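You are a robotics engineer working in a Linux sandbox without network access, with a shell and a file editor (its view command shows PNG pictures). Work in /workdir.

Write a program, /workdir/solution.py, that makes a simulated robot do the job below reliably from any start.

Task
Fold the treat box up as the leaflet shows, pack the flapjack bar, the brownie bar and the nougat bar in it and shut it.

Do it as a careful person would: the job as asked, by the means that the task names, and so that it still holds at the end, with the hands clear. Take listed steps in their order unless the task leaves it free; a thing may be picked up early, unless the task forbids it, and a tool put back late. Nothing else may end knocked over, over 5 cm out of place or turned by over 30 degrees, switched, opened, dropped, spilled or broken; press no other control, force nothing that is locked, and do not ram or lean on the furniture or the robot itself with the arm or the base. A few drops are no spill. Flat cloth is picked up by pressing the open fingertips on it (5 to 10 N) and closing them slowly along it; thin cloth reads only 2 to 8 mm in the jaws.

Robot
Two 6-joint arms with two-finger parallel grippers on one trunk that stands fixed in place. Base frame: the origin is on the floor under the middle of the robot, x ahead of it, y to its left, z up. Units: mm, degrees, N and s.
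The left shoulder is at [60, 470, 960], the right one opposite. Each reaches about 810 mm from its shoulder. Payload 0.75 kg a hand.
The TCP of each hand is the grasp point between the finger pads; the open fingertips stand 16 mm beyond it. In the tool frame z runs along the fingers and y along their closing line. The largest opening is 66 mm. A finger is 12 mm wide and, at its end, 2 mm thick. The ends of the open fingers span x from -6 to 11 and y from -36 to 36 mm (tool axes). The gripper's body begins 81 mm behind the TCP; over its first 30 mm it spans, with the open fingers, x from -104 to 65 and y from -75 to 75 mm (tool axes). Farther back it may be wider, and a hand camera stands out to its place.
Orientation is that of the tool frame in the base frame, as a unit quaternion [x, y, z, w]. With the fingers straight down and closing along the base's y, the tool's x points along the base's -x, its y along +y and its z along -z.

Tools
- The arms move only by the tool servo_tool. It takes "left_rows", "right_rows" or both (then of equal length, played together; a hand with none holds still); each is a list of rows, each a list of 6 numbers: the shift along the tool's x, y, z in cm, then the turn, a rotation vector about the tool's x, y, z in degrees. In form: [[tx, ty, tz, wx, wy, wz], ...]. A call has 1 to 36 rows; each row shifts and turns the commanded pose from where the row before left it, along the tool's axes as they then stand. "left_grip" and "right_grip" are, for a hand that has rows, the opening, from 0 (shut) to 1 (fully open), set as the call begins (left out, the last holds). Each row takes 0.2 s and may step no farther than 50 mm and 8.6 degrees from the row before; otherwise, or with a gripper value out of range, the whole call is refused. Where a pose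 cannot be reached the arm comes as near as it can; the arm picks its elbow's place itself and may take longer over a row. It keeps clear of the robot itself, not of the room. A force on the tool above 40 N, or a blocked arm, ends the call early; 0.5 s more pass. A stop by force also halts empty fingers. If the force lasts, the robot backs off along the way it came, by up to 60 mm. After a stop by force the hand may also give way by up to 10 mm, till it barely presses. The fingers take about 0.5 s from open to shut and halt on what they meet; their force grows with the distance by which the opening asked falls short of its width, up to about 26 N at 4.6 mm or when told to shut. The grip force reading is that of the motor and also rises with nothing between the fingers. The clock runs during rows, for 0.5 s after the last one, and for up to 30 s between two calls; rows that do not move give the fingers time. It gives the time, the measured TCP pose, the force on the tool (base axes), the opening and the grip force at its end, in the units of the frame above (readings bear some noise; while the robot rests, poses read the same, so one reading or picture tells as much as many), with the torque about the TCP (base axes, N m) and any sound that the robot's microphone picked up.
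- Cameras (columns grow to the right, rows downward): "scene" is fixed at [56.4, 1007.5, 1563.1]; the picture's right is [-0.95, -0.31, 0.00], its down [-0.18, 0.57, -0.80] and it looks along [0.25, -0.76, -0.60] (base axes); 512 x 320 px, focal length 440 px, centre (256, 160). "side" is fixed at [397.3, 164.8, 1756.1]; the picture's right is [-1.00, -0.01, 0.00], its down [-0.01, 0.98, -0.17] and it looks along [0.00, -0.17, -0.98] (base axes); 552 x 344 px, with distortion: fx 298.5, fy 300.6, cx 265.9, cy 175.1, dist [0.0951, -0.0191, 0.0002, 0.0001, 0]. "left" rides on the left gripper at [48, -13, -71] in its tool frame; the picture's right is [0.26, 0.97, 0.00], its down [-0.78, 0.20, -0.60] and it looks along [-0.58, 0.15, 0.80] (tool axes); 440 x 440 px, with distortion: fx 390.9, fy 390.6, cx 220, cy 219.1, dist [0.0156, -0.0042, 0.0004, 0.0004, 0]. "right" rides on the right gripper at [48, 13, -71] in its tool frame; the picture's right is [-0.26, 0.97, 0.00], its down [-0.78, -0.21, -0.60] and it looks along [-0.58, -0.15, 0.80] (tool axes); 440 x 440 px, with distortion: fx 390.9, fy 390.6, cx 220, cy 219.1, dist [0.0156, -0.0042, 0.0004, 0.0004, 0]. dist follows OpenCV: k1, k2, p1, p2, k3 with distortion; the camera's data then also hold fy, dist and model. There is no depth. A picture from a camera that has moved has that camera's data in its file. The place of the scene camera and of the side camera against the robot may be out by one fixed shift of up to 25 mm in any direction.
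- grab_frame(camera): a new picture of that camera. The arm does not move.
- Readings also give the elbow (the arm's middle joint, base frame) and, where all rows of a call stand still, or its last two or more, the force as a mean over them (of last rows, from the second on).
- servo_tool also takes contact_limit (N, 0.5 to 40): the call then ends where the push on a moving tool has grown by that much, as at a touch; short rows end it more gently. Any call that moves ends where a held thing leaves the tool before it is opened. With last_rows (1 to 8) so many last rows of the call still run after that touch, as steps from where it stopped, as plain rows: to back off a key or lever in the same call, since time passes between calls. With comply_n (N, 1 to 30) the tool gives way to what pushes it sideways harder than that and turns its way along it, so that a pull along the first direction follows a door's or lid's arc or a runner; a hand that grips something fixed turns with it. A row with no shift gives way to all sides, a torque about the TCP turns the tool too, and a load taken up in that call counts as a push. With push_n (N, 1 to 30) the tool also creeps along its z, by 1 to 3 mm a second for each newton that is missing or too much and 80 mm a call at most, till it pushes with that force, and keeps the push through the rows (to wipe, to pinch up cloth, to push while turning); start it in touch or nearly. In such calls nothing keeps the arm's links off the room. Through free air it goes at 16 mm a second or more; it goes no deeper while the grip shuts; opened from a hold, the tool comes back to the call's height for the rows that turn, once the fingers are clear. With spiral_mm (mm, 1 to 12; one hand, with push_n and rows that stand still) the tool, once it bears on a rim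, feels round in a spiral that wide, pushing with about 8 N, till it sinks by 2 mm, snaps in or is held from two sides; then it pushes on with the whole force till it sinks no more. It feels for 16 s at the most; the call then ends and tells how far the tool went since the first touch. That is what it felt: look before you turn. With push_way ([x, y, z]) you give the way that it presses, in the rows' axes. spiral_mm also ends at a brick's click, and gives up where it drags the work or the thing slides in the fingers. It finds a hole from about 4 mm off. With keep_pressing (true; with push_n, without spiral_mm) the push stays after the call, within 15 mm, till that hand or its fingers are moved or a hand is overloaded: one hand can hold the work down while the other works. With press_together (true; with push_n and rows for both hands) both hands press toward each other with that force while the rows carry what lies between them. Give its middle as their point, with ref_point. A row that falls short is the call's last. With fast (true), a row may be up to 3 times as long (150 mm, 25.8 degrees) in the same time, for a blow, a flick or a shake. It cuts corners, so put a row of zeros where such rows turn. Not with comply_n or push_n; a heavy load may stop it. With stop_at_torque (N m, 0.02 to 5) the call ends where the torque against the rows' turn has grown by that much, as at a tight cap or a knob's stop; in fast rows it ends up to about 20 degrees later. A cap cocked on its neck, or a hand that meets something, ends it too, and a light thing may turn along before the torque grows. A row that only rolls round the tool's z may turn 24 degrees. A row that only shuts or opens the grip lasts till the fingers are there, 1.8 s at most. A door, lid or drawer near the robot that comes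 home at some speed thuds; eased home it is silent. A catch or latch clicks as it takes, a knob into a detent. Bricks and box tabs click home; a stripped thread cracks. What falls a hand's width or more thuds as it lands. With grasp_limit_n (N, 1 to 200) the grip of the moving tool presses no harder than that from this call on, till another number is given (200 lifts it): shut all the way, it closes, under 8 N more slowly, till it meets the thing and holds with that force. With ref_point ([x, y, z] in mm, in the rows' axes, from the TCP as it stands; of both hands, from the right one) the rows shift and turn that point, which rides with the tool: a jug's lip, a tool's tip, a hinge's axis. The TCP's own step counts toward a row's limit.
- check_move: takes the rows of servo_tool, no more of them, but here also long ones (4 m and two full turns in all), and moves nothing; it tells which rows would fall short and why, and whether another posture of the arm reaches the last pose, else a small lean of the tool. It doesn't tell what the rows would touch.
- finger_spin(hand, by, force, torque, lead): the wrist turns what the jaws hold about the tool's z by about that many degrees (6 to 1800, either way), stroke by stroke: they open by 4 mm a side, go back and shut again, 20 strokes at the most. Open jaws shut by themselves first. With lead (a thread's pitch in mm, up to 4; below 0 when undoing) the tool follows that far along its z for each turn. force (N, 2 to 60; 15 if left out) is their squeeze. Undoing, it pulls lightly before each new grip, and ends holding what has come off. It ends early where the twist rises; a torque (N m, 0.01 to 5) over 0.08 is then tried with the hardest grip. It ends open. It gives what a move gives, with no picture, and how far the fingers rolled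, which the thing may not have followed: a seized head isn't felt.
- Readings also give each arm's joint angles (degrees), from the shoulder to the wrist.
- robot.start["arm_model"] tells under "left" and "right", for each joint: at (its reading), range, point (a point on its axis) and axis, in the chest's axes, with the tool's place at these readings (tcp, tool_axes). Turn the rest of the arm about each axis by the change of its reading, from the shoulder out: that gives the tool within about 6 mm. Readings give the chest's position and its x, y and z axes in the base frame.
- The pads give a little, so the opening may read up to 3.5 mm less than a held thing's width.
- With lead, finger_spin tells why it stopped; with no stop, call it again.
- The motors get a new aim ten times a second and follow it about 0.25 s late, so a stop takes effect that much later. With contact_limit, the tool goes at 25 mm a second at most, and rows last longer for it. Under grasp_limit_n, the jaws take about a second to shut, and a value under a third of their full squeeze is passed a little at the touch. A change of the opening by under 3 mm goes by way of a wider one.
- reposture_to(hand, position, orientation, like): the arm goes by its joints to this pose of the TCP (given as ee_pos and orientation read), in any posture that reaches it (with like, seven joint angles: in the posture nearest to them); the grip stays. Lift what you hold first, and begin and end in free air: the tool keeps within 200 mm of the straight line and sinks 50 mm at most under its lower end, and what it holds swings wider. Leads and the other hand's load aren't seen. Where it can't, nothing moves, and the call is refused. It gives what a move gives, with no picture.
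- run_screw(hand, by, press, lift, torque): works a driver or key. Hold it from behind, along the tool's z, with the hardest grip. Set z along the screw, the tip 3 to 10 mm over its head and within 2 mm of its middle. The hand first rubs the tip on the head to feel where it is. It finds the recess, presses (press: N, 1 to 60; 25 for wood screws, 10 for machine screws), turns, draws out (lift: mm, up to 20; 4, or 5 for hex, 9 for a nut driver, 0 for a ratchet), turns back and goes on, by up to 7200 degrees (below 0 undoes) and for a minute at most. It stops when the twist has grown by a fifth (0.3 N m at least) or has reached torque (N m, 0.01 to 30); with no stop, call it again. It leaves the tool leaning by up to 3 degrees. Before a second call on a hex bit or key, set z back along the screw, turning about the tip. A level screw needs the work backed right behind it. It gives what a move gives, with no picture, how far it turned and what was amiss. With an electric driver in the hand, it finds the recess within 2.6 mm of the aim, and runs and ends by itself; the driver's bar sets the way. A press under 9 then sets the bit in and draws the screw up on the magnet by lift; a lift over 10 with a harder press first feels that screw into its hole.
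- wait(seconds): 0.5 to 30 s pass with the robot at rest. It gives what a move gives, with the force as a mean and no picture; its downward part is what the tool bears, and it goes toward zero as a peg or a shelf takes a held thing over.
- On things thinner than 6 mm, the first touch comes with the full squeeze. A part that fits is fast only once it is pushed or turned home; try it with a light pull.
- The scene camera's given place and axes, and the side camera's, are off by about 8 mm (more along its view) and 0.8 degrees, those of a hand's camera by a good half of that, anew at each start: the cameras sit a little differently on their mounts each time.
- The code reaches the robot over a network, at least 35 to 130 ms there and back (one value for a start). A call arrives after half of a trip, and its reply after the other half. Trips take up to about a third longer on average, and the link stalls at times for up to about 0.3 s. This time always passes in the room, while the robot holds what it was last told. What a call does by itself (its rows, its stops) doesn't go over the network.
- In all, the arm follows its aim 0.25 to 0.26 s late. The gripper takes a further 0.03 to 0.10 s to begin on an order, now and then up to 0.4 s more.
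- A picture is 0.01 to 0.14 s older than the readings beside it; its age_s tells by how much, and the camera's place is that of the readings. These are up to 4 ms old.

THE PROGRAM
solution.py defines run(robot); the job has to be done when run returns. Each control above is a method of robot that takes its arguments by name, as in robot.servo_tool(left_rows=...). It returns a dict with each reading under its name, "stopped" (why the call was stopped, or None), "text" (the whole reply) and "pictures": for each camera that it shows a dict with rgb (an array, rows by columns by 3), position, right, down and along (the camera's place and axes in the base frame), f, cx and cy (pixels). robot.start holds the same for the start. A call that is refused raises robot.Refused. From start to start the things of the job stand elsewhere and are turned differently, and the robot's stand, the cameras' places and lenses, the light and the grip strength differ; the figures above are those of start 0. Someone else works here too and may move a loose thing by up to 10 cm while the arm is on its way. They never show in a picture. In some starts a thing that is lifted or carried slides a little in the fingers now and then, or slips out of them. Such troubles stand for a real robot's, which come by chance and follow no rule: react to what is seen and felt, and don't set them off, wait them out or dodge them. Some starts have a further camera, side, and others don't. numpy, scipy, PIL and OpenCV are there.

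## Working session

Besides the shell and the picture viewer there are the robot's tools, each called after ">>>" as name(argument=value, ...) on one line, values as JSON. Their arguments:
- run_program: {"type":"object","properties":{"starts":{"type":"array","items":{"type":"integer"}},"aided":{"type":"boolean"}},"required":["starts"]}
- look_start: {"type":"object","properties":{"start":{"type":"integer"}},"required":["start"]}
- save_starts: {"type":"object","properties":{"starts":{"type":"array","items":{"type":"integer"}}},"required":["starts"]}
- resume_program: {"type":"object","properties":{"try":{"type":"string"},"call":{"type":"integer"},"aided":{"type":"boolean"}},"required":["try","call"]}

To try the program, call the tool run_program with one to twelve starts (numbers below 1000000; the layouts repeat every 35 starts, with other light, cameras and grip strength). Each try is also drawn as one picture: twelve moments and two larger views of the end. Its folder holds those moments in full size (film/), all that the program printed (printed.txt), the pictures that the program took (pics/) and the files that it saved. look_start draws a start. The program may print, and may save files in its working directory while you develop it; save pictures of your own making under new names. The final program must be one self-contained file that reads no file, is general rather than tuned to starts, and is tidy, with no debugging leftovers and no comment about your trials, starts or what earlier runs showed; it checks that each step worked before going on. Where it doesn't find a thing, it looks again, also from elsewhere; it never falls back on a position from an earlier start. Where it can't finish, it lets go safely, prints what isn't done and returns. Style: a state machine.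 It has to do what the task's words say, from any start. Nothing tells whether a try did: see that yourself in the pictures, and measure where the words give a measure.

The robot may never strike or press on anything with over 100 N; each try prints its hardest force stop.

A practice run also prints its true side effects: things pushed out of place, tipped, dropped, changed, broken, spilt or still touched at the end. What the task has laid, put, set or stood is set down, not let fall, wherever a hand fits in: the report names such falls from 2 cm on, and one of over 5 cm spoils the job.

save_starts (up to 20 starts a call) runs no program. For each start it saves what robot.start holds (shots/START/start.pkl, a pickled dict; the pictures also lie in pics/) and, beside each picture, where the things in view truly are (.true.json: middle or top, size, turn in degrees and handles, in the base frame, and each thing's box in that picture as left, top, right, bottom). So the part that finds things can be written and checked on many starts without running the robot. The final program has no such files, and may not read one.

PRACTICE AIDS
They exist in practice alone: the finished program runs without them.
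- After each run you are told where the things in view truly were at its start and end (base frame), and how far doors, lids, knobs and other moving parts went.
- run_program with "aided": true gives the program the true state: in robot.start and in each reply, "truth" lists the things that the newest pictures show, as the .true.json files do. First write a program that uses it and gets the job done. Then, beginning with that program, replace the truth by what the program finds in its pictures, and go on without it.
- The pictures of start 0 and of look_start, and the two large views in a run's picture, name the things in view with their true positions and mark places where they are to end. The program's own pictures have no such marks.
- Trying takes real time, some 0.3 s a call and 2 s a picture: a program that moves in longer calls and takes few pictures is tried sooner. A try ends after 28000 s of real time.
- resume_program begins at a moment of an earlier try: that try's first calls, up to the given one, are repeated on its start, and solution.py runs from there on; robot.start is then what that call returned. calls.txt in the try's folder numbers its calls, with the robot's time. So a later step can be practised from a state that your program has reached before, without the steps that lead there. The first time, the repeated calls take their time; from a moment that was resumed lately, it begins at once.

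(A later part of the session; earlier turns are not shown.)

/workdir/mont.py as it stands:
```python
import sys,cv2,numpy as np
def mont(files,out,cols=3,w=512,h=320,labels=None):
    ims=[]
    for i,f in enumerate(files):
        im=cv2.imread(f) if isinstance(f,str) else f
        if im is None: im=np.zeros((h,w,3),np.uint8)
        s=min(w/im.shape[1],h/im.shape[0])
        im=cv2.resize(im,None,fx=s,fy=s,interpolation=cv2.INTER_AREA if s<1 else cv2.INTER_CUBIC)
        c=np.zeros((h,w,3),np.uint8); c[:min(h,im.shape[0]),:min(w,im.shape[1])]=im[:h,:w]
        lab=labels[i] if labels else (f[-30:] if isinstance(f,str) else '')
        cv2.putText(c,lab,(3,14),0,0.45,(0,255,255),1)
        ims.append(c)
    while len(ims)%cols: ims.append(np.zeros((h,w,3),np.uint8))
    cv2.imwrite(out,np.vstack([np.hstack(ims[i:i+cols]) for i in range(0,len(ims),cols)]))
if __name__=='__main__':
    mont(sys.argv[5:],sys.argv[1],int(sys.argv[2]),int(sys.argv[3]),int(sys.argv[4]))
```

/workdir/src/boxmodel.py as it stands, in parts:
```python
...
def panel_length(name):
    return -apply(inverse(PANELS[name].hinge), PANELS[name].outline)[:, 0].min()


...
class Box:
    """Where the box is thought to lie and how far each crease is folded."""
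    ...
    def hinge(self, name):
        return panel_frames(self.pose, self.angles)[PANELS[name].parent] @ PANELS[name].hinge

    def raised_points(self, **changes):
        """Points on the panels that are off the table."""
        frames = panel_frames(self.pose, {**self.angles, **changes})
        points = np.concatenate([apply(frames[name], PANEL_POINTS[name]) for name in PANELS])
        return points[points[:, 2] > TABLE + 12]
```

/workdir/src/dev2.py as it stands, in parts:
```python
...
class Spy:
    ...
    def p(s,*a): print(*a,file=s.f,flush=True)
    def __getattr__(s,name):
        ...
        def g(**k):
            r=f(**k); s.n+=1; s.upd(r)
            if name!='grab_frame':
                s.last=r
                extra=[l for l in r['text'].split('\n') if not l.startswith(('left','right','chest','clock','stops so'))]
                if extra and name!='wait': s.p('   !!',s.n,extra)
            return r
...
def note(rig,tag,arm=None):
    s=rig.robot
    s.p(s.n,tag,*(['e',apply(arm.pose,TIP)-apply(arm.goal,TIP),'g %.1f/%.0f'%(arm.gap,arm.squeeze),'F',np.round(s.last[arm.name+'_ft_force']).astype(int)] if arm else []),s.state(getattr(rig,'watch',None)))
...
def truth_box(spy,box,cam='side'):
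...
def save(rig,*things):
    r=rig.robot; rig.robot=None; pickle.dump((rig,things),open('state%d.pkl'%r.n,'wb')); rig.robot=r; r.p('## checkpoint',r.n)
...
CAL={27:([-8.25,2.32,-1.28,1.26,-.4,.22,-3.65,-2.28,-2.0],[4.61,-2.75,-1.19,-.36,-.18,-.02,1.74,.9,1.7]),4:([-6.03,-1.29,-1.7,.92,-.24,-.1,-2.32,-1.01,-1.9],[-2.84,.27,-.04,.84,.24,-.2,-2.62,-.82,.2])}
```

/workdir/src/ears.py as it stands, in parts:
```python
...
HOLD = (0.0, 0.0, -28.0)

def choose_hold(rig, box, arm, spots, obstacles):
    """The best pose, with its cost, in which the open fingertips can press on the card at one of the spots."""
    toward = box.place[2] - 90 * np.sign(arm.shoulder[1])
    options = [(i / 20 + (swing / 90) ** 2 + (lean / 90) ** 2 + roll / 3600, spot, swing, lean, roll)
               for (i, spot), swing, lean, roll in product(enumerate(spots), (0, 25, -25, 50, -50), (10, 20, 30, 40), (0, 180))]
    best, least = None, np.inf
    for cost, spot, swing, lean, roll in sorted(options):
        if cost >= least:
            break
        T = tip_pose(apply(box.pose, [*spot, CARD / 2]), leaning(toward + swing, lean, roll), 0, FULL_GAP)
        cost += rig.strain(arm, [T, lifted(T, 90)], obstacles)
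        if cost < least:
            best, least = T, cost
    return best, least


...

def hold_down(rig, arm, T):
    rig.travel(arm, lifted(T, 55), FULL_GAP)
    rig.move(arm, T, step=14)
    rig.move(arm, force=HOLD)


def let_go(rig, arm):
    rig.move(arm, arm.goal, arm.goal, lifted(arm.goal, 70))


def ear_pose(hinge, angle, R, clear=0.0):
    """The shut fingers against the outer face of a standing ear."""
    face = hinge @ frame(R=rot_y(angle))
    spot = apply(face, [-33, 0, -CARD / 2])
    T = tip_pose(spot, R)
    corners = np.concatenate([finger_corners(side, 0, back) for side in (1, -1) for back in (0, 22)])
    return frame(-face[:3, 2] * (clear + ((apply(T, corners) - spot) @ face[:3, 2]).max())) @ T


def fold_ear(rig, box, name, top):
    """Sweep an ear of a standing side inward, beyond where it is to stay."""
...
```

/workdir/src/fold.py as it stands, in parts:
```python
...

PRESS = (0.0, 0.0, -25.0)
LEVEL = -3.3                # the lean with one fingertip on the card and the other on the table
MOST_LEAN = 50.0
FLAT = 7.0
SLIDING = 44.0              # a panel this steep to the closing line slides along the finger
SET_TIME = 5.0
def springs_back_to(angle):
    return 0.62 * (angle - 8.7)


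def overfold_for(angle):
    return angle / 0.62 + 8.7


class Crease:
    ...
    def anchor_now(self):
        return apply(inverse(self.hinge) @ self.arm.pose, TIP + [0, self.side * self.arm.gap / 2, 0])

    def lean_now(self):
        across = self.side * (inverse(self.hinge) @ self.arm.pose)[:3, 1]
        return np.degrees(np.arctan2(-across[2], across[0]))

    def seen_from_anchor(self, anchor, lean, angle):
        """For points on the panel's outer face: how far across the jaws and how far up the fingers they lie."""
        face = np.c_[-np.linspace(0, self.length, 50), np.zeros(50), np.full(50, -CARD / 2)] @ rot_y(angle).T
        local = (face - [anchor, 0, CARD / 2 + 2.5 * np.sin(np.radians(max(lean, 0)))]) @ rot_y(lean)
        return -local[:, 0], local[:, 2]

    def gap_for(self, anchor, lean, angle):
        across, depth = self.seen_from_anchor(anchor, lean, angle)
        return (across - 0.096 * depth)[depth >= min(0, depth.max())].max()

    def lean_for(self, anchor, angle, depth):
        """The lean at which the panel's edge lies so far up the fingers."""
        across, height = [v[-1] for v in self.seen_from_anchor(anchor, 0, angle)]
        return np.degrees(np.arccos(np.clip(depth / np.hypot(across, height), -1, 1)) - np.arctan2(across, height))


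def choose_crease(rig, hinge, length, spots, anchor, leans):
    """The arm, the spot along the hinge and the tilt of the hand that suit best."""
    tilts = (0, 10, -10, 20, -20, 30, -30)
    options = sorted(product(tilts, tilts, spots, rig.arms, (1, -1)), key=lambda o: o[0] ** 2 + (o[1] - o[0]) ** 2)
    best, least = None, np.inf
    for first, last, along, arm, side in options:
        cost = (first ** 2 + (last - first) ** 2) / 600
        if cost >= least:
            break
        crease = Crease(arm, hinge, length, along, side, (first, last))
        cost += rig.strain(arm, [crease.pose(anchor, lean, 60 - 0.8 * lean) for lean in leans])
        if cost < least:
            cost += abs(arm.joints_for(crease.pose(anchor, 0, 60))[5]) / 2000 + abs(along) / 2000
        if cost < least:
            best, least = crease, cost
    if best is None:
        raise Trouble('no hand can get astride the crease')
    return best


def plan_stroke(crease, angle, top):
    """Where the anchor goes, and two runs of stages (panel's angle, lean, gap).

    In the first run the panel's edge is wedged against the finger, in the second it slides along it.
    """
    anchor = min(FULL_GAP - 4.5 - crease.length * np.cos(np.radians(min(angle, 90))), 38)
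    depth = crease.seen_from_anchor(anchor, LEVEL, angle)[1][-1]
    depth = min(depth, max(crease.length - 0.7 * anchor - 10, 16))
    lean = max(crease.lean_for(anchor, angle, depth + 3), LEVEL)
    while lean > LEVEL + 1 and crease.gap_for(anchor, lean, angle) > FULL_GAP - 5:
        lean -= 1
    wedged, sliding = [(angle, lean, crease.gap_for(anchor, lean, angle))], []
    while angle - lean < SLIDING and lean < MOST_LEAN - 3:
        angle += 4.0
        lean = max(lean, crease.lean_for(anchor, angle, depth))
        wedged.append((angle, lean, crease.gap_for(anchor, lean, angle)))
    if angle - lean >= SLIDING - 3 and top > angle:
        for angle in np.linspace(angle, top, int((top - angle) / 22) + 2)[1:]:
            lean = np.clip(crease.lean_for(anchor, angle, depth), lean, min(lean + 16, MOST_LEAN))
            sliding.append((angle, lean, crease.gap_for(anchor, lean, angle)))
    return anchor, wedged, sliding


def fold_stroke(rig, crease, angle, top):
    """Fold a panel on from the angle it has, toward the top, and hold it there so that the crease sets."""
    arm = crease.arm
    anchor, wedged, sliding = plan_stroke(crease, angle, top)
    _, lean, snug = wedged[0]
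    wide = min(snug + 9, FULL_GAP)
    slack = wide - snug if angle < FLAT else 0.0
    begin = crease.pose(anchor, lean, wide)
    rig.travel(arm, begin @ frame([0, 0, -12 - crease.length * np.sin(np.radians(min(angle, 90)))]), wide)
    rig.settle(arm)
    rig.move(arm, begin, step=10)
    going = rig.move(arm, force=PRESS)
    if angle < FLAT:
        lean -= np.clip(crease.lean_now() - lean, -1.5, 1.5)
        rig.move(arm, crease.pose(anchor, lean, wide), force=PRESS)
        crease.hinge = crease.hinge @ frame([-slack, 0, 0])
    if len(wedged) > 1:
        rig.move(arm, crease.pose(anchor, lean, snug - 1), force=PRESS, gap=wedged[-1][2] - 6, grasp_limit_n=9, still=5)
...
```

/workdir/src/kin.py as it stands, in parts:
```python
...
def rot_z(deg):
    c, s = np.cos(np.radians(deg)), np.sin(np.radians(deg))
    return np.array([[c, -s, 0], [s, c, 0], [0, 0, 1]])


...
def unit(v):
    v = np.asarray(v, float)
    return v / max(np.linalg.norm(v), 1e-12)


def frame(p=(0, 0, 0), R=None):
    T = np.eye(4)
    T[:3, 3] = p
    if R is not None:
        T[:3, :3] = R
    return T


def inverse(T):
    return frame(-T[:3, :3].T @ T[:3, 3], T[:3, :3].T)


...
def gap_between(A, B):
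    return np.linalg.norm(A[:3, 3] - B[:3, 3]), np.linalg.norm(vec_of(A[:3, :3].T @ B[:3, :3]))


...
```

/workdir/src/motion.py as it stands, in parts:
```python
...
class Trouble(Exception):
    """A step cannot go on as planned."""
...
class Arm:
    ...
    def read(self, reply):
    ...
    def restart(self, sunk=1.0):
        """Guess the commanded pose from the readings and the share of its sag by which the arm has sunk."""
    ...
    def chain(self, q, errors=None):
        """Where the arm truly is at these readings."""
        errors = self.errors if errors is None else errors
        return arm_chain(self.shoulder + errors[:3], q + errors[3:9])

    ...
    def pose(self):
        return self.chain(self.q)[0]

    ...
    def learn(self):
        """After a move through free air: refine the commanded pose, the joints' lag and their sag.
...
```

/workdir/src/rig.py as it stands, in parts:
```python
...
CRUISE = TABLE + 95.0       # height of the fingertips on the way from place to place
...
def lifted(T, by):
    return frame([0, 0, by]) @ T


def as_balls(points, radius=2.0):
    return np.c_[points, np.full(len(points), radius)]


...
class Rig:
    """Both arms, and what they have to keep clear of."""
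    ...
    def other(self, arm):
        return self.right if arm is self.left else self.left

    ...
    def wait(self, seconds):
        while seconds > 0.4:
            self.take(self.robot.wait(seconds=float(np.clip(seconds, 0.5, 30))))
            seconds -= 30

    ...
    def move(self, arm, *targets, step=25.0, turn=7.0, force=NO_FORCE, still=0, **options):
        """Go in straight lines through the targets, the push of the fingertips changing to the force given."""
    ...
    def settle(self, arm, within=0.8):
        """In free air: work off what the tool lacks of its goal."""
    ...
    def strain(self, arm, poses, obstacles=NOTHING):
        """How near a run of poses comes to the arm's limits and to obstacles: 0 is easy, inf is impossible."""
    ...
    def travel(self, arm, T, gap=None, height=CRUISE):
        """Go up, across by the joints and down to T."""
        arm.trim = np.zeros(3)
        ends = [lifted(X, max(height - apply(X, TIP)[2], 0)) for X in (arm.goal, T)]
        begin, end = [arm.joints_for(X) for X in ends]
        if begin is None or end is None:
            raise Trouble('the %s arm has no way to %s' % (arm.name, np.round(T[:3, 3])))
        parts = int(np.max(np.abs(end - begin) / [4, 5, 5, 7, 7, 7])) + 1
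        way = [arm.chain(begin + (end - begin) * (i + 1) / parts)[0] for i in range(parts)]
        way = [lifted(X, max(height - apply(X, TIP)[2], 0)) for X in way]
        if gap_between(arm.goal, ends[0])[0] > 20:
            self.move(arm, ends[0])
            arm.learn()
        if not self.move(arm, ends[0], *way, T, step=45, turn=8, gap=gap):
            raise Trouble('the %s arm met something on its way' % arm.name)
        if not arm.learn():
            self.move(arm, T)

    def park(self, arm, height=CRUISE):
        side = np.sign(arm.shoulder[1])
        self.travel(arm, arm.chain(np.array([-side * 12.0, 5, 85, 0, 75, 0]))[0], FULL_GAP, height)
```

>>> run_program(starts=[4,27], aided=true)

```text
start 4: the program crashed; ended at 299 s after 187 calls; force stops 0; side effects: none; picture: runs/022_start4/film.png
truly, at the start (base frame, mm): treat box middle [401.0, 48.0, 741.0], turned 4.0 degrees; flapjack bar middle [337.0, -173.0, 752.0], turned 42.0 degrees; treat box inside top [401.0, 50.0, 743.0], turned 4.0 degrees; brownie bar middle [468.0, -188.0, 752.0], turned 67.0 degrees; nougat bar middle [657.0, -158.0, 749.0], turned 159.0 degrees; treat box left side middle [280.0, 40.0, 741.0], turned to 0.0 degrees (shut 90.0, open 0.0); treat box left back ear middle [273.0, 150.0, 741.0], turned to 0.0 degrees (shut 90.0, open 0.0); treat box back wall middle [394.0, 159.0, 741.0], turned to 0.0 degrees (shut 90.0, open 0.0); treat box inner wall middle [412.0, -116.0, 741.0], turned to -0.0 degrees (shut 90.0, open 0.0); treat box front wall middle [408.0, -62.0, 742.0], turned to 0.0 degrees (shut 90.0, open 0.0); treat box left front ear middle [288.0, -72.0, 741.0], turned to -0.0 degrees (shut 90.0, open 0.0); treat box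 wall top middle [410.0, -90.0, 742.0], turned to -0.0 degrees (shut 90.0, open 0.0); treat box left lid wing middle [276.0, 260.0, 741.0], turned to 0.0 degrees (shut 90.0, open 0.0); treat box lid middle [386.0, 264.0, 741.0], turned to 0.0 degrees (shut 90.0, open 0.0); treat box right side middle [521.0, 56.0, 741.0], turned to -0.0 degrees (shut 90.0, open 0.0); treat box right back ear middle [514.0, 166.0, 741.0], turned to 0.0 degrees (shut 90.0, open 0.0)
truly, at the end (base frame, mm): treat box middle [359.0, 36.0, 742.0], turned 15.0 degrees; flapjack bar middle [336.0, -190.0, 752.0], turned 39.0 degrees; treat box inside top [359.0, 37.0, 743.0], turned 15.0 degrees; brownie bar middle [469.0, -187.0, 750.0], turned 66.0 degrees; nougat bar middle [657.0, -158.0, 749.0], turned 159.0 degrees; treat box left side middle [243.0, 4.0, 742.0], turned to 0.3 degrees (shut 90.0, open 0.0); treat box left back ear middle [214.0, 110.0, 742.0], turned to 0.1 degrees (shut 90.0, open 0.0); treat box back wall middle [330.0, 143.0, 742.0], turned to -0.1 degrees (shut 90.0, open 0.0); treat box left front ear middle [272.0, -104.0, 742.0], turned to 0.2 degrees (shut 90.0, open 0.0); treat box left lid wing middle [195.0, 218.0, 742.0], turned to 0.2 degrees (shut 90.0, open 0.0); treat box front wall middle [388.0, -71.0, 742.0], turned to 0.1 degrees (shut 90.0, open 0.0); treat box right side middle [455.0, 62.0, 766.0], turned to 83.6 degrees (shut 90.0, open 0.0); treat box right back ear middle [429.0, 169.0, 765.0], turned to -6.2 degrees (shut 90.0, open 0.0); treat box lid middle [303.0, 244.0, 741.0], turned to 0.0 degrees (shut 90.0, open 0.0); treat box wall top middle [396.0, -98.0, 742.0], turned to -0.1 degrees (shut 90.0, open 0.0); treat box inner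 wall middle [403.0, -124.0, 742.0], turned to -0.1 degrees (shut 90.0, open 0.0)
truly, parts that move: treat box left side turns from 90 (shut) to 0 (open) degrees: 0 at the start, 0 to 0.3 on the way, 0.3 at the end; treat box left back ear turns from 90 (shut) to 0 (open) degrees: 0 at the start, 0 to 0.1 on the way, 0.1 at the end; treat box back wall turns from 90 (shut) to 0 (open) degrees: 0 at the start, -0.4 to 0.4 on the way, -0.1 at the end; treat box inner wall turns from 90 (shut) to 0 (open) degrees: -0 at the start, -0.1 to -0 on the way, -0.1 at the end; treat box front wall turns from 90 (shut) to 0 (open) degrees: 0 at the start, -0.1 to 0.1 on the way, 0.1 at the end; treat box left front ear turns from 90 (shut) to 0 (open) degrees: -0 at the start, -0 to 0.2 on the way, 0.2 at the end; treat box wall top turns from 90 (shut) to 0 (open) degrees: -0 at the start, -0.1 to -0 on the way, -0.1 at the end; treat box left lid wing turns from 90 (shut) to 0 (open) degrees: 0 at the start, 0 to 0.2 on the way, 0.2 at the end
Traceback (most recent call last):
  File "solution.py", line 15, in run
    c=choose_crease(rig,box.hinge(name),panel_length(name),spots,25,(0,25,50))
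  File "/workdir/src/fold.py", line 76, in choose_crease
    raise Trouble('no hand can get astride the crease')
motion.Trouble: no hand can get astride the crease

start 27: the program crashed; ended at 10 s after 4 calls; force stops 0; side effects: none; picture: runs/022_start27/film.png
truly, at the start (base frame, mm): treat box middle [447.0, 51.0, 741.0], turned 0.0 degrees; flapjack bar middle [320.0, -190.0, 750.0], turned -71.0 degrees; treat box inside top [447.0, 52.0, 743.0], turned 0.0 degrees; brownie bar middle [450.0, -221.0, 750.0], turned -124.0 degrees; nougat bar middle [565.0, -273.0, 749.0], turned -108.0 degrees; treat box left side middle [326.0, 51.0, 741.0], turned to 0.0 degrees (shut 90.0, open 0.0); treat box left front ear middle [325.0, -61.0, 741.0], turned to -0.0 degrees (shut 90.0, open 0.0); treat box front wall middle [446.0, -60.0, 741.0], turned to -0.0 degrees (shut 90.0, open 0.0); treat box wall top middle [446.0, -88.0, 741.0], turned to -0.0 degrees (shut 90.0, open 0.0); treat box left back ear middle [327.0, 161.0, 741.0], turned to 0.0 degrees (shut 90.0, open 0.0); treat box inner wall middle [446.0, -114.0, 741.0], turned to 0.0 degrees (shut 90.0, open 0.0); treat box back wall middle [447.0, 161.0, 741.0], turned to -0.0 degrees (shut 90.0, open 0.0); treat box right side middle [567.0, 50.0, 741.0], turned to 0.0 degrees (shut 90.0, open 0.0); treat box right front ear middle [566.0, -63.0, 741.0], turned to -0.0 degrees (shut 90.0, open 0.0); treat box left lid wing middle [337.0, 271.0, 741.0], turned to 0.0 degrees (shut 90.0, open 0.0); treat box right back ear middle [568.0, 160.0, 741.0], turned to 0.0 degrees (shut 90.0, open 0.0)
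truly, at the end (base frame, mm): treat box middle [447.0, 51.0, 741.0], turned 0.0 degrees; flapjack bar middle [320.0, -190.0, 750.0], turned -71.0 degrees; treat box inside top [447.0, 52.0, 743.0], turned 0.0 degrees; brownie bar middle [450.0, -221.0, 750.0], turned -124.0 degrees; nougat bar middle [565.0, -273.0, 749.0], turned -108.0 degrees; treat box right back ear middle [568.0, 160.0, 741.0], turned to 0.0 degrees (shut 90.0, open 0.0); treat box right side middle [567.0, 50.0, 741.0], turned to 0.0 degrees (shut 90.0, open 0.0); treat box back wall middle [447.0, 161.0, 741.0], turned to -0.0 degrees (shut 90.0, open 0.0); treat box right lid wing middle [558.0, 269.0, 741.0], turned to 0.0 degrees (shut 90.0, open 0.0); treat box right front ear middle [566.0, -63.0, 741.0], turned to -0.0 degrees (shut 90.0, open 0.0); treat box lid middle [448.0, 267.0, 741.0], turned to 0.0 degrees (shut 90.0, open 0.0); treat box front wall middle [446.0, -60.0, 741.0], turned to -0.0 degrees (shut 90.0, open 0.0); treat box wall top middle [446.0, -88.0, 741.0], turned to -0.0 degrees (shut 90.0, open 0.0); treat box left back ear middle [327.0, 161.0, 741.0], turned to 0.0 degrees (shut 90.0, open 0.0); box leaflet middle [744.0, -44.0, 873.0], turned -95.0 degrees; treat box left side middle [326.0, 51.0, 741.0], turned to 0.0 degrees (shut 90.0, open 0.0)
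truly, parts that move: treat box left side turns from 90 (shut) to 0 (open) degrees: 0 at the start, 0 to 0 on the way, 0 at the end; treat box left front ear turns from 90 (shut) to 0 (open) degrees: -0 at the start, -0 to -0 on the way, -0 at the end; treat box front wall turns from 90 (shut) to 0 (open) degrees: -0 at the start, -0 to -0 on the way, -0 at the end; treat box wall top turns from 90 (shut) to 0 (open) degrees: -0 at the start, -0 to -0 on the way, -0 at the end; treat box left back ear turns from 90 (shut) to 0 (open) degrees: 0 at the start, 0 to 0 on the way, 0 at the end; treat box inner wall turns from 90 (shut) to 0 (open) degrees: 0 at the start, 0 to 0 on the way, 0 at the end; treat box back wall turns from 90 (shut) to 0 (open) degrees: -0 at the start, -0 to -0 on the way, -0 at the end; treat box right side turns from 90 (shut) to 0 (open) degrees: 0 at the start, 0 to 0 on the way, 0 at the end
Traceback (most recent call last):
  File "solution.py", line 19, in run
    fold_stroke(rig,c,a,overfold_for(want))
    ~~~~~~~~~~~^^^^^^^^^^^^^^^^^^^^^^^^^^^^
  File "/workdir/src/fold.py", line 112, in fold_stroke
    rig.settle(arm)
    ~~~~~~~~~~^^^^^
  File "/workdir/src/rig.py", line 79, in settle
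    self.move(arm)
    ~~~~~~~~~^^^^^
  File "/workdir/src/rig.py", line 70, in move
    return self.play(arm, poses, [arm.force + change * min(1, (i + 1) / ramp) for i in range(len(poses))], **options)
           ~~~~~~~~~^^^^^^^^^^^^^^^^^^^^^^^^^^^^^^^^^^^^^^^^^^^^^^^^^^^^^^^^^^^^^^^^^^^^^^^^^^^^^^^^^^^^^^^^^^^^^^^^^
  File "/workdir/src/rig.py", line 46, in play
    raise Trouble('the %s arm cannot reach %s' % (arm.name, np.round(poses[-1][:3, 3])))
motion.Trouble: the left arm cannot reach [565. 117. 771.]
```

```bash
cd /workdir; cat > o.sh <<'EOF'
#!/bin/bash
# compact view of a run's log
sed -E 's/  */ /g; s/ e \[[^]]*\]//; s/ F \[[^]]*\]//; s/; the commanded pose.*//' runs/$1*/out.txt | grep -E "${2:-.}"
EOF
chmod +x o.sh; ./o.sh 022_start4; ./o.sh 022_start27 "==|released|!!|##|wedged"
```

```text
== right side left -60 -1 (0, 0)
11 shut 61.5 lean -3.1 g 51.2/8 [404, 49] 3 R=0
12 wedged 64 48 53.2 g 45.5/0 [400, 50] 5 R=51
13 held 64 48 53.2 g 47.9/0 [399, 50] 5 R=22
16 released g 65.0/0 [396, 50] 5 R=22
== right side left -60 -1 (0, 0)
25 shut 59.3 lean -2.9 g 53.5/6 [397, 50] 5 R=21
26 wedged 94 50 42.5 g 40.3/6 [393, 51] 6 R=80
30 held 149 50 7.0 g 23.8/27 [393, 51] 6 R=91
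35 released g 57.1/0 [384, 47] 8 R=52
== right side left -60 -1 (0, 0)
46 held 149 50 14.9 g 15.5/4 [385, 47] 8 R=142
51 released g 65.7/0 [382, 46] 8 R=81
== right side left -60 -1 (0, 0)
64 held 149 50 18.4 g 18.5/0 [383, 47] 8 R=143
69 released g 66.0/0 [380, 47] 8 R=84
== right lid wing left 30 -1 (0, 0)
79 shut 61.5 lean -2.8 g 55.4/5 [382, 47] 8 RW=0
80 wedged 76 48 48.0 g 39.3/0 [382, 48] 9 RW=3
81 held 76 48 48.0 g 38.9/0 [382, 48] 9 RW=3
84 released g 65.7/0 [380, 47] 9 RW=3
== right lid wing left 30 -1 (0, 0)
93 shut 61.2 lean -3.1 g 49.5/6 [382, 48] 8 RW=3
94 wedged 79 48 46.7 g 40.6/0 [379, 48] 10 RW=24
95 held 79 48 46.7 g 40.3/0 [379, 48] 10 RW=24
98 released g 65.7/0 [376, 47] 10 RW=24
== right lid wing left 30 -1 (0, 0)
107 shut 59.6 lean -2.8 g 53.5/7 [377, 47] 10 RW=24
108 wedged 68 23 49.9 g 44.6/1 [375, 48] 11 RW=64
 !! 110 ['stopped in row 3 (left hand): the held thing left the tool
110 held 104 44 35.3 g 35.3/0 [368, 44] 13 RW=64
114 released g 63.7/0 [365, 41] 14 RW=34
== right lid wing left 30 -1 (0, 0)
123 shut 60.8 lean 0.8 g 56.8/6 [365, 41] 14 RW=35
124 wedged 66 21 53.4 g 46.9/0 [365, 41] 14 RW=69
130 held 159 50 8.8 g 8.2/0 [362, 40] 15 RW=140
135 released g 54.1/0 [359, 36] 15 RW=80
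== left side left 0 1 (0, -10)
142 shut 61.5 lean -3.2 g 51.2/0 [359, 36] 15 L=0
143 wedged 64 48 53.1 g 46.9/0 [359, 36] 15 L=0
144 held 64 48 53.1 g 46.9/0 [359, 36] 15 L=0
147 released g 65.0/0 [359, 36] 15 L=0
== left side left 60 1 (0, 0)
155 shut 61.5 lean -3.2 g 46.9/0 [359, 36] 15 L=0
156 wedged 64 48 53.1 g 46.9/0 [359, 36] 15 L=0
157 held 64 48 53.1 g 46.9/0 [359, 36] 15 L=0
160 released g 65.0/0 [359, 36] 15 L=0
== left side left 60 1 (0, 0)
168 shut 61.5 lean -3.2 g 46.9/0 [359, 36] 15 L=0
169 wedged 64 48 53.1 g 46.9/0 [359, 36] 15 L=0
170 held 64 48 53.1 g 46.9/0 [359, 36] 15 L=0
173 released g 65.0/0 [359, 36] 15 L=0
== left side left 60 1 (0, 0)
181 shut 61.5 lean -3.2 g 46.9/0 [359, 36] 15 L=0
182 wedged 64 48 53.1 g 46.9/0 [359, 36] 15 L=0
183 held 64 48 53.1 g 46.9/0 [359, 36] 15 L=0
186 released g 64.7/0 [359, 36] 15 L=0
== right side left -60 -1 (20, 10)
```

```bash
cd /workdir; sed -E 's/  */ /g' runs/022_start4/out.txt | sed -n '2,13p;26,30p;37,44p'; cat t7.py | head -30; ls runs/022_start4/film
```

```text
11 shut 61.5 lean -3.1 e [4.9 0.5 0.8] g 51.2/8 F [ 2 0 20] [404, 49] 3 R=0
12 wedged 64 48 53.2 e [ 5.3 5.2 -2.6] g 45.5/0 F [ 8 -4 18] [400, 50] 5 R=51
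13 held 64 48 53.2 e [ 5.4 5.3 -1.8] g 47.9/0 F [ 7 -3 21] [399, 50] 5 R=22
16 released e [-1.4 -1.7 -1.5] g 65.0/0 F [ 9 -8 -4] [396, 50] 5 R=22
== right side left -60 -1 (0, 0)
25 shut 59.3 lean -2.9 e [3.8 1.4 0.6] g 53.5/6 F [ 3 -2 11] [397, 50] 5 R=21
26 wedged 94 50 42.5 e [8.9 5.6 0.3] g 40.3/6 F [ 8 -3 20] [393, 51] 6 R=80
30 held 149 50 7.0 e [16.8 6.3 19.6] g 23.8/27 F [ 1 4 40] [393, 51] 6 R=91
35 released e [0.7 0.2 1.1] g 57.1/0 F [ 7 -8 -3] [384, 47] 8 R=52
== right side left -60 -1 (0, 0)
46 held 149 50 14.9 e [6. 4. 0.] g 15.5/4 F [ 3 0 25] [385, 47] 8 R=142
51 released e [-0.7 -0.7 -1. ] g 65.7/0 F [ 8 -7 -4] [382, 46] 8 R=81
98 released e [ 1.6 0.3 -1. ] g 65.7/0 F [ 5 -4 -4] [376, 47] 10 RW=24
== right lid wing left 30 -1 (0, 0)
107 shut 59.6 lean -2.8 e [3.7 2.1 0.4] g 53.5/7 F [ 8 -2 12] [377, 47] 10 RW=24
108 wedged 68 23 49.9 e [ 1.3 4.1 -1.3] g 44.6/1 F [ 8 -4 9] [375, 48] 11 RW=64
 !! 110 ['stopped in row 3 (left hand): the held thing left the tool; the commanded pose is now the measured one']
135 released e [ 2.4 -1.7 1.3] g 54.1/0 F [ 4 -3 -5] [359, 36] 15 RW=80
== left side left 0 1 (0, -10)
142 shut 61.5 lean -3.2 e [-1.1 0.5 9. ] g 51.2/0 F [ 2 -5 -2] [359, 36] 15 L=0
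143 wedged 64 48 53.1 e [ 2.7 -1.8 6.9] g 46.9/0 F [-8 8 3] [359, 36] 15 L=0
144 held 64 48 53.1 e [ 3.1 -2.6 7.2] g 46.9/0 F [-5 6 3] [359, 36] 15 L=0
147 released e [ 2.8 -12.2 35.2] g 65.0/0 F [ 0 0 -4] [359, 36] 15 L=0
== left side left 60 1 (0, 0)
155 shut 61.5 lean -3.2 e [-3.9 1.2 52.8] g 46.9/0 F [ 3 -4 -1] [359, 36] 15 L=0
from mosaic import *
from mont import mont
ims=[]
for s in range(0,35):
    d=pickle.load(open(f'shots/{s}/start.pkl','rb')); p=d['pictures']['side']
    C=frame(p['position'],np.array([p['right'],p['down'],p['along']]).T)
    X,Y=np.meshgrid(np.arange(800,140,-10/3),np.arange(600,-420,-10/3),indexing='ij')
    u=proj(p,C,np.stack([X,Y,X*0+740],-1)).astype(np.float32); im=cv2.remap(p['rgb'],u[...,0],u[...,1],cv2.INTER_LINEAR)[...,::-1].copy()
    for x in (250,600): im[int((800-x)*.3),::4]=(0,0,255)
    im[::4,180]=(0,0,255)
    ims.append(im)
mont(ims,'tmp/a.png',5,306,198,[str(i) for i in range(35)])
00_0s.png
01_17s.png
02_38s.png
03_65s.png
04_85s.png
05_104s.png
06_127s.png
07_151s.png
08_178s.png
09_224s.png
10_268s.png
11_299s.png
```

View /workdir/runs/022_start4/film.png

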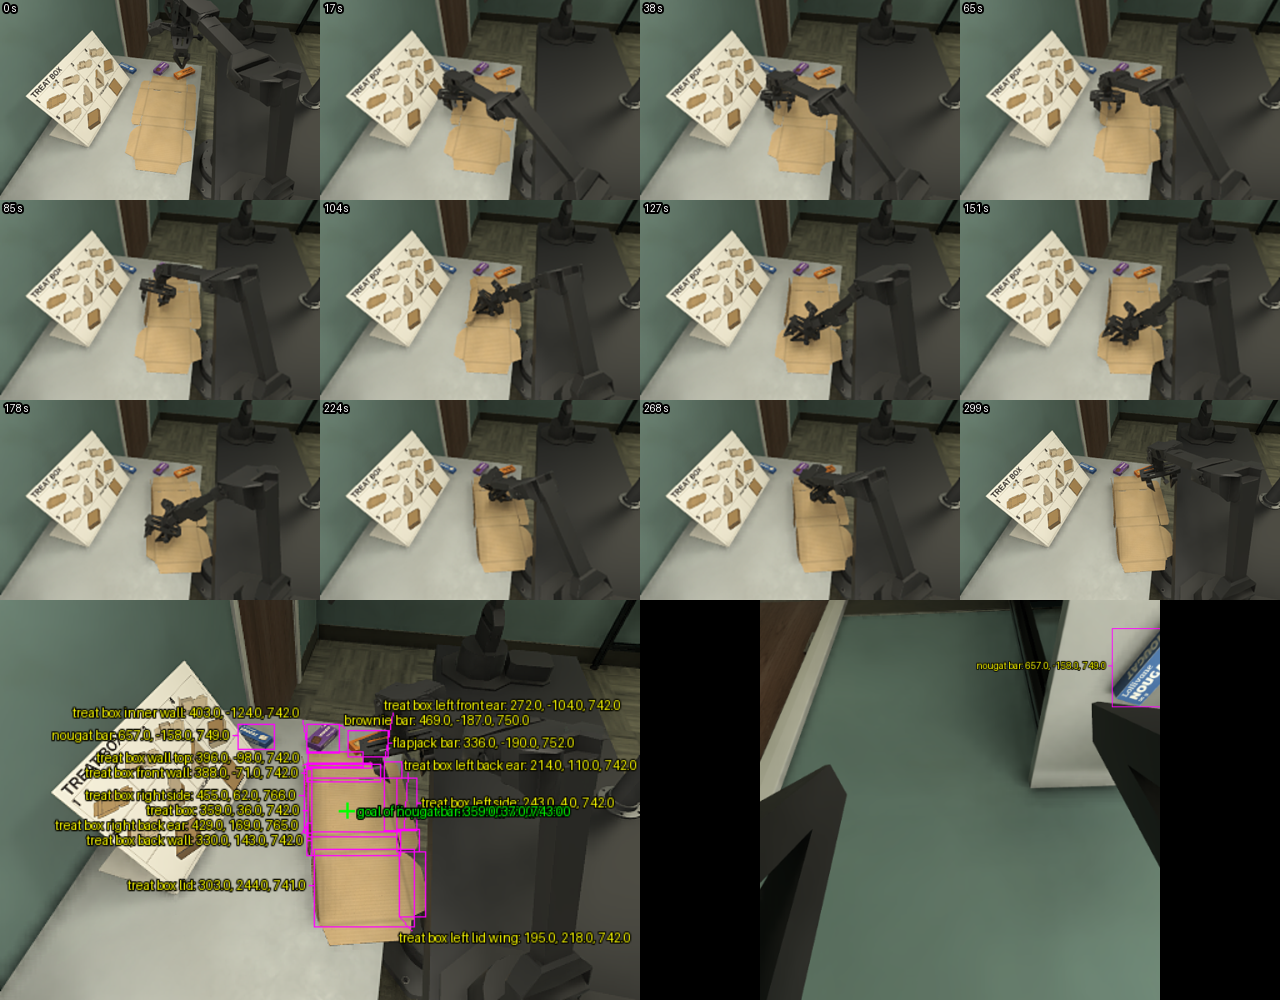

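```bash
cd /workdir; python3 - <<'EOF'
s=open('src/fold.py').read()
s=s[:s.index('def plan_stroke(')].replace('LEVEL = -3.3 ','LEVEL = -3.0 ').replace("PRESS = (0.0, 0.0, -25.0)\n","").replace("SLIDING = 44.0 ","SLIDING = 40.0 ").replace("FLAT = 7.0","FLAT = 6.0")
s=s.replace("cost += rig.strain(arm, [crease.pose(anchor, lean, 60 - 0.8 * lean) for lean in leans])",
 "poses = [crease.pose(anchor, lean, 60 - 0.8 * lean) for lean in leans]\n        cost += rig.strain(arm, [lifted(poses[0], CRUISE - TABLE)] + poses)")
s+='''def plan_stroke(crease, angle, top):
    """Where the anchor goes, and the stages (panel's angle, lean, gap) of a stroke."""
    anchor = min(FULL_GAP - 4.5 - crease.length * np.cos(np.radians(min(angle, 90))), 38)
    least = LEVEL if angle < FLAT else 0.0
    depth = min(crease.seen_from_anchor(anchor, least, angle)[1][-1], max(crease.length - 0.7 * anchor - 10, 16))
    lean = least if angle < SLIDING else np.clip(crease.lean_for(anchor, angle, depth + 3), 0, angle - SLIDING)
    while lean > 1 and crease.gap_for(anchor, lean, angle) > FULL_GAP - 5:
        lean -= 1
    stages = [(angle, lean, crease.gap_for(anchor, lean, angle))]
    if angle < SLIDING:
        depth = crease.seen_from_anchor(anchor, lean, angle)[1][-1]
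        while lean < MOST_LEAN - 3 and angle < 100:
            angle += 4.0
            lean = max(lean, crease.lean_for(anchor, angle, depth))
            stages.append((angle, lean, crease.gap_for(anchor, lean, angle)))
    else:
        for angle in np.linspace(angle, top, int((top - angle) / 20) + 2)[1:]:
            most = min(lean + 16, MOST_LEAN, max(angle - SLIDING - 15, lean))
            lean = np.clip(crease.lean_for(anchor, angle, depth), lean, most)
            stages.append((angle, lean, crease.gap_for(anchor, lean, angle)))
    return anchor, stages


def fold_stroke(rig, crease, angle, top):
    """Fold a panel on from the angle it has, and hold it there so that the crease sets.

    A low panel's edge is wedged against the finger, so a light squeeze takes it along as far as the hand
    leans. A steep one slides along the finger and follows the closing jaws up to the top.
    """
    arm = crease.arm
    anchor, stages = plan_stroke(crease, angle, top)
    press = (0, 0, -30 - 3 * crease.hinge[:2, 0] @ unit((arm.shoulder - crease.hinge[:3, 3])[:2]))
    _, lean, snug = stages[0]
    wide = min(snug + 9, FULL_GAP)
    begin = crease.pose(anchor, lean, wide)
    rig.travel(arm, begin @ frame([0, 0, -12 - crease.length * np.sin(np.radians(min(angle, 90)))]), wide)
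    rig.settle(arm)
    going = rig.move(arm, begin, step=10) and rig.move(arm, force=press)
    if going and angle < FLAT:
        lean -= np.clip(crease.lean_now() - lean, -1.5, 1.5)
        going = rig.move(arm, crease.pose(anchor, lean, wide), force=press)
    passed = stages[:1]
    if angle < SLIDING:
        going = going and rig.move(arm, crease.pose(anchor, lean, snug - 1), force=press, gap=stages[-1][2] - 8,
                                   grasp_limit_n=9 if angle < FLAT else 7, still=6)
        rig.note('shut %.1f lean %.1f' % (snug, crease.lean_now()), arm)
        going = going and rig.move(arm, *[crease.pose(anchor, lean, gap - 2) for _, lean, gap in stages[1:]], force=press, turn=4)
        passed = stages[::-5][::-1]
    else:
        for reached, lean, gap in stages[1:]:
            if going:
                anchor += np.clip(crease.anchor_now()[0] - anchor, -3, 3) / 2
                gap = crease.gap_for(anchor, lean, reached)
                going = rig.move(arm, crease.pose(anchor, lean, gap), force=press, gap=gap, turn=4, grasp_limit_n=200)
                passed.append((reached, lean, gap))
    rig.note('top %.0f %.0f %.1f' % passed[-1], arm)
    if going:
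        rig.wait(SET_TIME)
    for reached, lean, gap in passed[-2::-1] or passed:
        gap = min(gap + 8, FULL_GAP)
        rig.move(arm, crease.pose(anchor, lean, gap), force=(0, 0, -12), gap=gap, turn=5, grasp_limit_n=200)
        if reached < springs_back_to(passed[-1][0]):
            break
    rig.move(arm, arm.goal, arm.goal @ frame([0, 0, -50]))
    rig.note('released', arm)
'''
open('src/fold.py','w').write(s)

s=open('src/ears.py').read()
s=s.replace('def choose_hold(rig, box, arm, spots, obstacles):','def choose_hold(rig, box, arm, spots, obstacles, shift=np.eye(4)):')
s=s.replace('[T, lifted(T, 90)]','[lifted(T, 90), T, shift @ T]')
s=s.replace('''def hold_down(rig, arm, T):''','''def hold_down(rig, arm, T, force=HOLD):''').replace("    rig.move(arm, force=HOLD)","    rig.move(arm, force=force)")
s=s.replace('''def ear_pose(''','''def drag_box(rig, box, place):
    """Press on the base and slide the box over the table."""
    goal = frame([*place[:2], box.pose[2, 3]], rot_z(place[2]))
    spots = [(0, 0), (0, 45), (0, -45)]
    obstacles = as_balls(box.raised_points())
    holds = [(*choose_hold(rig, box, arm, spots, obstacles, goal @ inverse(box.pose)), arm) for arm in rig.arms]
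    hold, _, arm = min(holds, key=lambda found: found[1])
    if hold is None:
        raise Trouble('no hand can slide the box')
    rig.park(rig.other(arm))
    hold_down(rig, arm, hold, (0, 0, -20))
    pull = np.r_[5 * unit(place[:2] - box.place[:2]), -20]
    rig.move(arm, goal @ inverse(box.pose) @ hold, force=pull, step=10, turn=2.5)
    let_go(rig, arm)
    box.place = np.array(place, float)
    rig.note('dragged', arm)


def ear_pose(''')
open('src/ears.py','w').write(s)
s=open('src/rig.py').read()
s=s.replace('''        if not arm.learn():
''','''        if not arm.learn():
            self.note('UNEXPECTED %s %s' % (arm.q - arm.goal_q, arm.q), arm)
''').replace('''            arm.learn()
''','''            if not arm.learn():
                self.note('UNEXPECTED up %s %s' % (arm.q - arm.goal_q, arm.q), arm)
''')
s=s.replace('''        self.travel(arm, arm.chain(np.array([-side * 12.0, 5, 85, 0, 75, 0]))[0], FULL_GAP, height)''','''        rest = arm.chain(np.array([-side * 12.0, 5, 85, 0, 75, 0]))[0]
        if gap_between(arm.goal, rest)[0] > 30:
            self.travel(arm, rest, FULL_GAP, height)''')
open('src/rig.py','w').write(s)
s=open('src/dev2.py').read()
s=s.replace("('left','right','chest'","('left_','right_','chest'")
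s+='''
def recentre(rig,box,place,drag):
    truth_box(rig.robot,box); d=box.place-place
    if np.hypot(*d[:2])>14 or abs(d[2])>5: drag(rig,box,place); truth_box(rig.robot,box)
'''
open('src/dev2.py','w').write(s)
EOF
cat > solution.py <<'EOF'
import sys; sys.path.insert(0,'/workdir/src')
from ears import *
from dev2 import *
def run(robot):
    spy=Spy(robot); rig=Rig(spy); box=Box(); truth_box(spy,box,None)
    s=27 if box.place[0]>440 else 4
    for a,c in zip(rig.arms,CAL[s]): a.errors[:9]=c; a.restart()
    for a in rig.arms: rig.park(a)
    P=np.array([385,80,0.]) if s==4 else np.array([410,62,0.])
    for name,spots,want in [('right side',(0,60,-60),87),('right lid wing',(0,30),93),('left side',(0,60,-60),87),('left lid wing',(0,),93),('lid flap',(0,50,-50),93)]:
        rig.watch=[name]
        for k in range(5):
            recentre(rig,box,P,drag_box); a=box.angles[name]
            if a>=want-5: break
            c=choose_crease(rig,box.hinge(name),panel_length(name),spots,15 if a<40 else 30,(0,25,50))
            rig.park(rig.other(c.arm))
            spy.p('==',name,c.arm.name,c.along,c.side,c.tilts)
            fold_stroke(rig,c,a,overfold_for(want))
    rig.park(c.arm); save(rig,box); rig.watch=None
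    for name in ('left back ear','right back ear','left front ear','right front ear'):
        truth_box(spy,box); t=time.time()
        fold_ear(rig,box,name,overfold_for(88))
        for a in rig.arms: rig.park(a)
    save(rig,box)
EOF
```

```text
(no output)
```

>>> run_program(starts=[4,27], aided=true)

```text
start 4: the program ran to its end; ended at 780 s after 418 calls; force stops 10, the hardest at 50 N; side effects: none; picture: runs/023_start4/film.png
truly, at the start (base frame, mm): treat box middle [401.0, 48.0, 741.0], turned 4.0 degrees; flapjack bar middle [337.0, -173.0, 752.0], turned 42.0 degrees; treat box inside top [401.0, 50.0, 743.0], turned 4.0 degrees; brownie bar middle [468.0, -188.0, 752.0], turned 67.0 degrees; nougat bar middle [657.0, -158.0, 749.0], turned 159.0 degrees; treat box left side middle [280.0, 40.0, 741.0], turned to 0.0 degrees (shut 90.0, open 0.0); treat box left back ear middle [273.0, 150.0, 741.0], turned to 0.0 degrees (shut 90.0, open 0.0); treat box back wall middle [394.0, 159.0, 741.0], turned to 0.0 degrees (shut 90.0, open 0.0); treat box inner wall middle [412.0, -116.0, 741.0], turned to -0.0 degrees (shut 90.0, open 0.0); treat box front wall middle [408.0, -62.0, 742.0], turned to 0.0 degrees (shut 90.0, open 0.0); treat box left front ear middle [288.0, -72.0, 741.0], turned to -0.0 degrees (shut 90.0, open 0.0); treat box wall top middle [410.0, -90.0, 742.0], turned to -0.0 degrees (shut 90.0, open 0.0); treat box left lid wing middle [276.0, 260.0, 741.0], turned to 0.0 degrees (shut 90.0, open 0.0); treat box lid middle [386.0, 264.0, 741.0], turned to 0.0 degrees (shut 90.0, open 0.0); treat box right side middle [521.0, 56.0, 741.0], turned to -0.0 degrees (shut 90.0, open 0.0); treat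 box right back ear middle [514.0, 166.0, 741.0], turned to 0.0 degrees (shut 90.0, open 0.0)
truly, at the end (base frame, mm): treat box middle [423.0, 87.0, 741.0], turned 3.0 degrees; flapjack bar middle [350.0, -158.0, 752.0], turned 39.0 degrees; treat box inside top [423.0, 88.0, 743.0], turned 3.0 degrees; brownie bar middle [468.0, -188.0, 750.0], turned 68.0 degrees; nougat bar middle [657.0, -158.0, 749.0], turned 159.0 degrees; treat box right lid wing middle [503.0, 311.0, 760.0], turned to 88.7 degrees (shut 90.0, open 0.0); treat box lid flap middle [405.0, 403.0, 742.0], turned to 1.2 degrees (shut 90.0, open 0.0); treat box lid middle [411.0, 303.0, 742.0], turned to -0.0 degrees (shut 90.0, open 0.0); treat box right back ear middle [514.0, 202.0, 766.0], turned to 3.7 degrees (shut 90.0, open 0.0); treat box back wall middle [417.0, 197.0, 742.0], turned to 0.0 degrees (shut 90.0, open 0.0); treat box left lid wing middle [300.0, 299.0, 742.0], turned to 0.7 degrees (shut 90.0, open 0.0); treat box left back ear middle [320.0, 191.0, 766.0], turned to 3.9 degrees (shut 90.0, open 0.0); parts pad middle [465.0, 640.0, 750.0], turned -90.0 degrees; treat box right side middle [522.0, 92.0, 766.0], turned to 83.7 degrees (shut 90.0, open 0.0); camera cover middle [493.0, 670.0, 755.0], turned -90.0 degrees; box leaflet middle [738.0, 119.0, 873.0], turned -96.0 degrees
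truly, parts that move: treat box left side turns from 90 (shut) to 0 (open) degrees: 0 at the start, 0 to 143 on the way, 84 at the end; treat box left back ear turns from 90 (shut) to 0 (open) degrees: 0 at the start, -16.5 to 19.8 on the way, 3.9 at the end; treat box back wall turns from 90 (shut) to 0 (open) degrees: 0 at the start, -7.1 to 0.3 on the way, 0 at the end; treat box inner wall turns from 90 (shut) to 0 (open) degrees: -0 at the start, -0.2 to 0.2 on the way, 0.1 at the end; treat box front wall turns from 90 (shut) to 0 (open) degrees: 0 at the start, -0.1 to 1.8 on the way, 0 at the end; treat box left front ear turns from 90 (shut) to 0 (open) degrees: -0 at the start, -16.5 to 8.6 on the way, 2 at the end; treat box wall top turns from 90 (shut) to 0 (open) degrees: -0 at the start, -0.3 to 0.1 on the way, -0.1 at the end; treat box left lid wing turns from 90 (shut) to 0 (open) degrees: 0 at the start, 0 to 1.1 on the way, 0.7 at the end

start 27: the program ran to its end; ended at 777 s after 433 calls; force stops 13, the hardest at 47 N; side effects: none; picture: runs/023_start27/film.png
truly, at the start (base frame, mm): treat box middle [447.0, 51.0, 741.0], turned 0.0 degrees; flapjack bar middle [320.0, -190.0, 750.0], turned -71.0 degrees; treat box inside top [447.0, 52.0, 743.0], turned 0.0 degrees; brownie bar middle [450.0, -221.0, 750.0], turned -124.0 degrees; nougat bar middle [565.0, -273.0, 749.0], turned -108.0 degrees; treat box left side middle [326.0, 51.0, 741.0], turned to 0.0 degrees (shut 90.0, open 0.0); treat box left front ear middle [325.0, -61.0, 741.0], turned to -0.0 degrees (shut 90.0, open 0.0); treat box front wall middle [446.0, -60.0, 741.0], turned to -0.0 degrees (shut 90.0, open 0.0); treat box wall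 top middle [446.0, -88.0, 741.0], turned to -0.0 degrees (shut 90.0, open 0.0); treat box left back ear middle [327.0, 161.0, 741.0], turned to 0.0 degrees (shut 90.0, open 0.0); treat box inner wall middle [446.0, -114.0, 741.0], turned to 0.0 degrees (shut 90.0, open 0.0); treat box back wall middle [447.0, 161.0, 741.0], turned to -0.0 degrees (shut 90.0, open 0.0); treat box right side middle [567.0, 50.0, 741.0], turned to 0.0 degrees (shut 90.0, open 0.0); treat box right front ear middle [566.0, -63.0, 741.0], turned to -0.0 degrees (shut 90.0, open 0.0); treat box left lid wing middle [337.0, 271.0, 741.0], turned to 0.0 degrees (shut 90.0, open 0.0); treat box right back ear middle [568.0, 160.0, 741.0], turned to 0.0 degrees (shut 90.0, open 0.0)
truly, at the end (base frame, mm): treat box middle [408.0, 54.0, 741.0], turned 1.0 degrees; flapjack bar middle [319.0, -191.0, 750.0], turned -69.0 degrees; treat box inside top [408.0, 55.0, 743.0], turned 1.0 degrees; brownie bar middle [450.0, -221.0, 750.0], turned -124.0 degrees; nougat bar middle [565.0, -273.0, 749.0], turned -108.0 degrees; thumb screw middle [465.0, 465.0, 763.0], turned 90.0 degrees; thumb screw middle [525.0, 465.0, 763.0], turned 90.0 degrees; treat box right lid wing middle [497.0, 274.0, 760.0], turned to 89.0 degrees (shut 90.0, open 0.0); treat box lid flap middle [403.0, 371.0, 742.0], turned to 1.1 degrees (shut 90.0, open 0.0); treat box lid middle [404.0, 270.0, 742.0], turned to -0.0 degrees (shut 90.0, open 0.0); parts pad middle [465.0, 540.0, 750.0], turned -90.0 degrees; treat box right back ear middle [507.0, 165.0, 765.0], turned to 4.8 degrees (shut 90.0, open 0.0); camera cover middle [493.0, 570.0, 755.0], turned -90.0 degrees; face plate middle [390.0, 570.0, 761.0],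 turned -90.0 degrees; treat box left lid wing middle [294.0, 271.0, 742.0], turned to 0.5 degrees (shut 90.0, open 0.0); treat box back wall middle [406.0, 164.0, 742.0], turned to 0.0 degrees (shut 90.0, open 0.0)
truly, parts that move: treat box left side turns from 90 (shut) to 0 (open) degrees: 0 at the start, 0 to 140.8 on the way, 70.4 at the end; treat box left front ear turns from 90 (shut) to 0 (open) degrees: -0 at the start, -14.7 to 136.4 on the way, 79.2 at the end; treat box front wall turns from 90 (shut) to 0 (open) degrees: -0 at the start, -0 to 1.6 on the way, 0.1 at the end; treat box wall top turns from 90 (shut) to 0 (open) degrees: -0 at the start, -0.2 to 0.1 on the way, 0.1 at the end; treat box left back ear turns from 90 (shut) to 0 (open) degrees: 0 at the start, -15 to 145.5 on the way, 82 at the end; treat box inner wall turns from 90 (shut) to 0 (open) degrees: 0 at the start, -0.2 to 0 on the way, -0 at the end; treat box back wall turns from 90 (shut) to 0 (open) degrees: -0 at the start, -3.1 to 0.3 on the way, 0 at the end; treat box right side turns from 90 (shut) to 0 (open) degrees: 0 at the start, 0 to 144.2 on the way, 74.8 at the end
```

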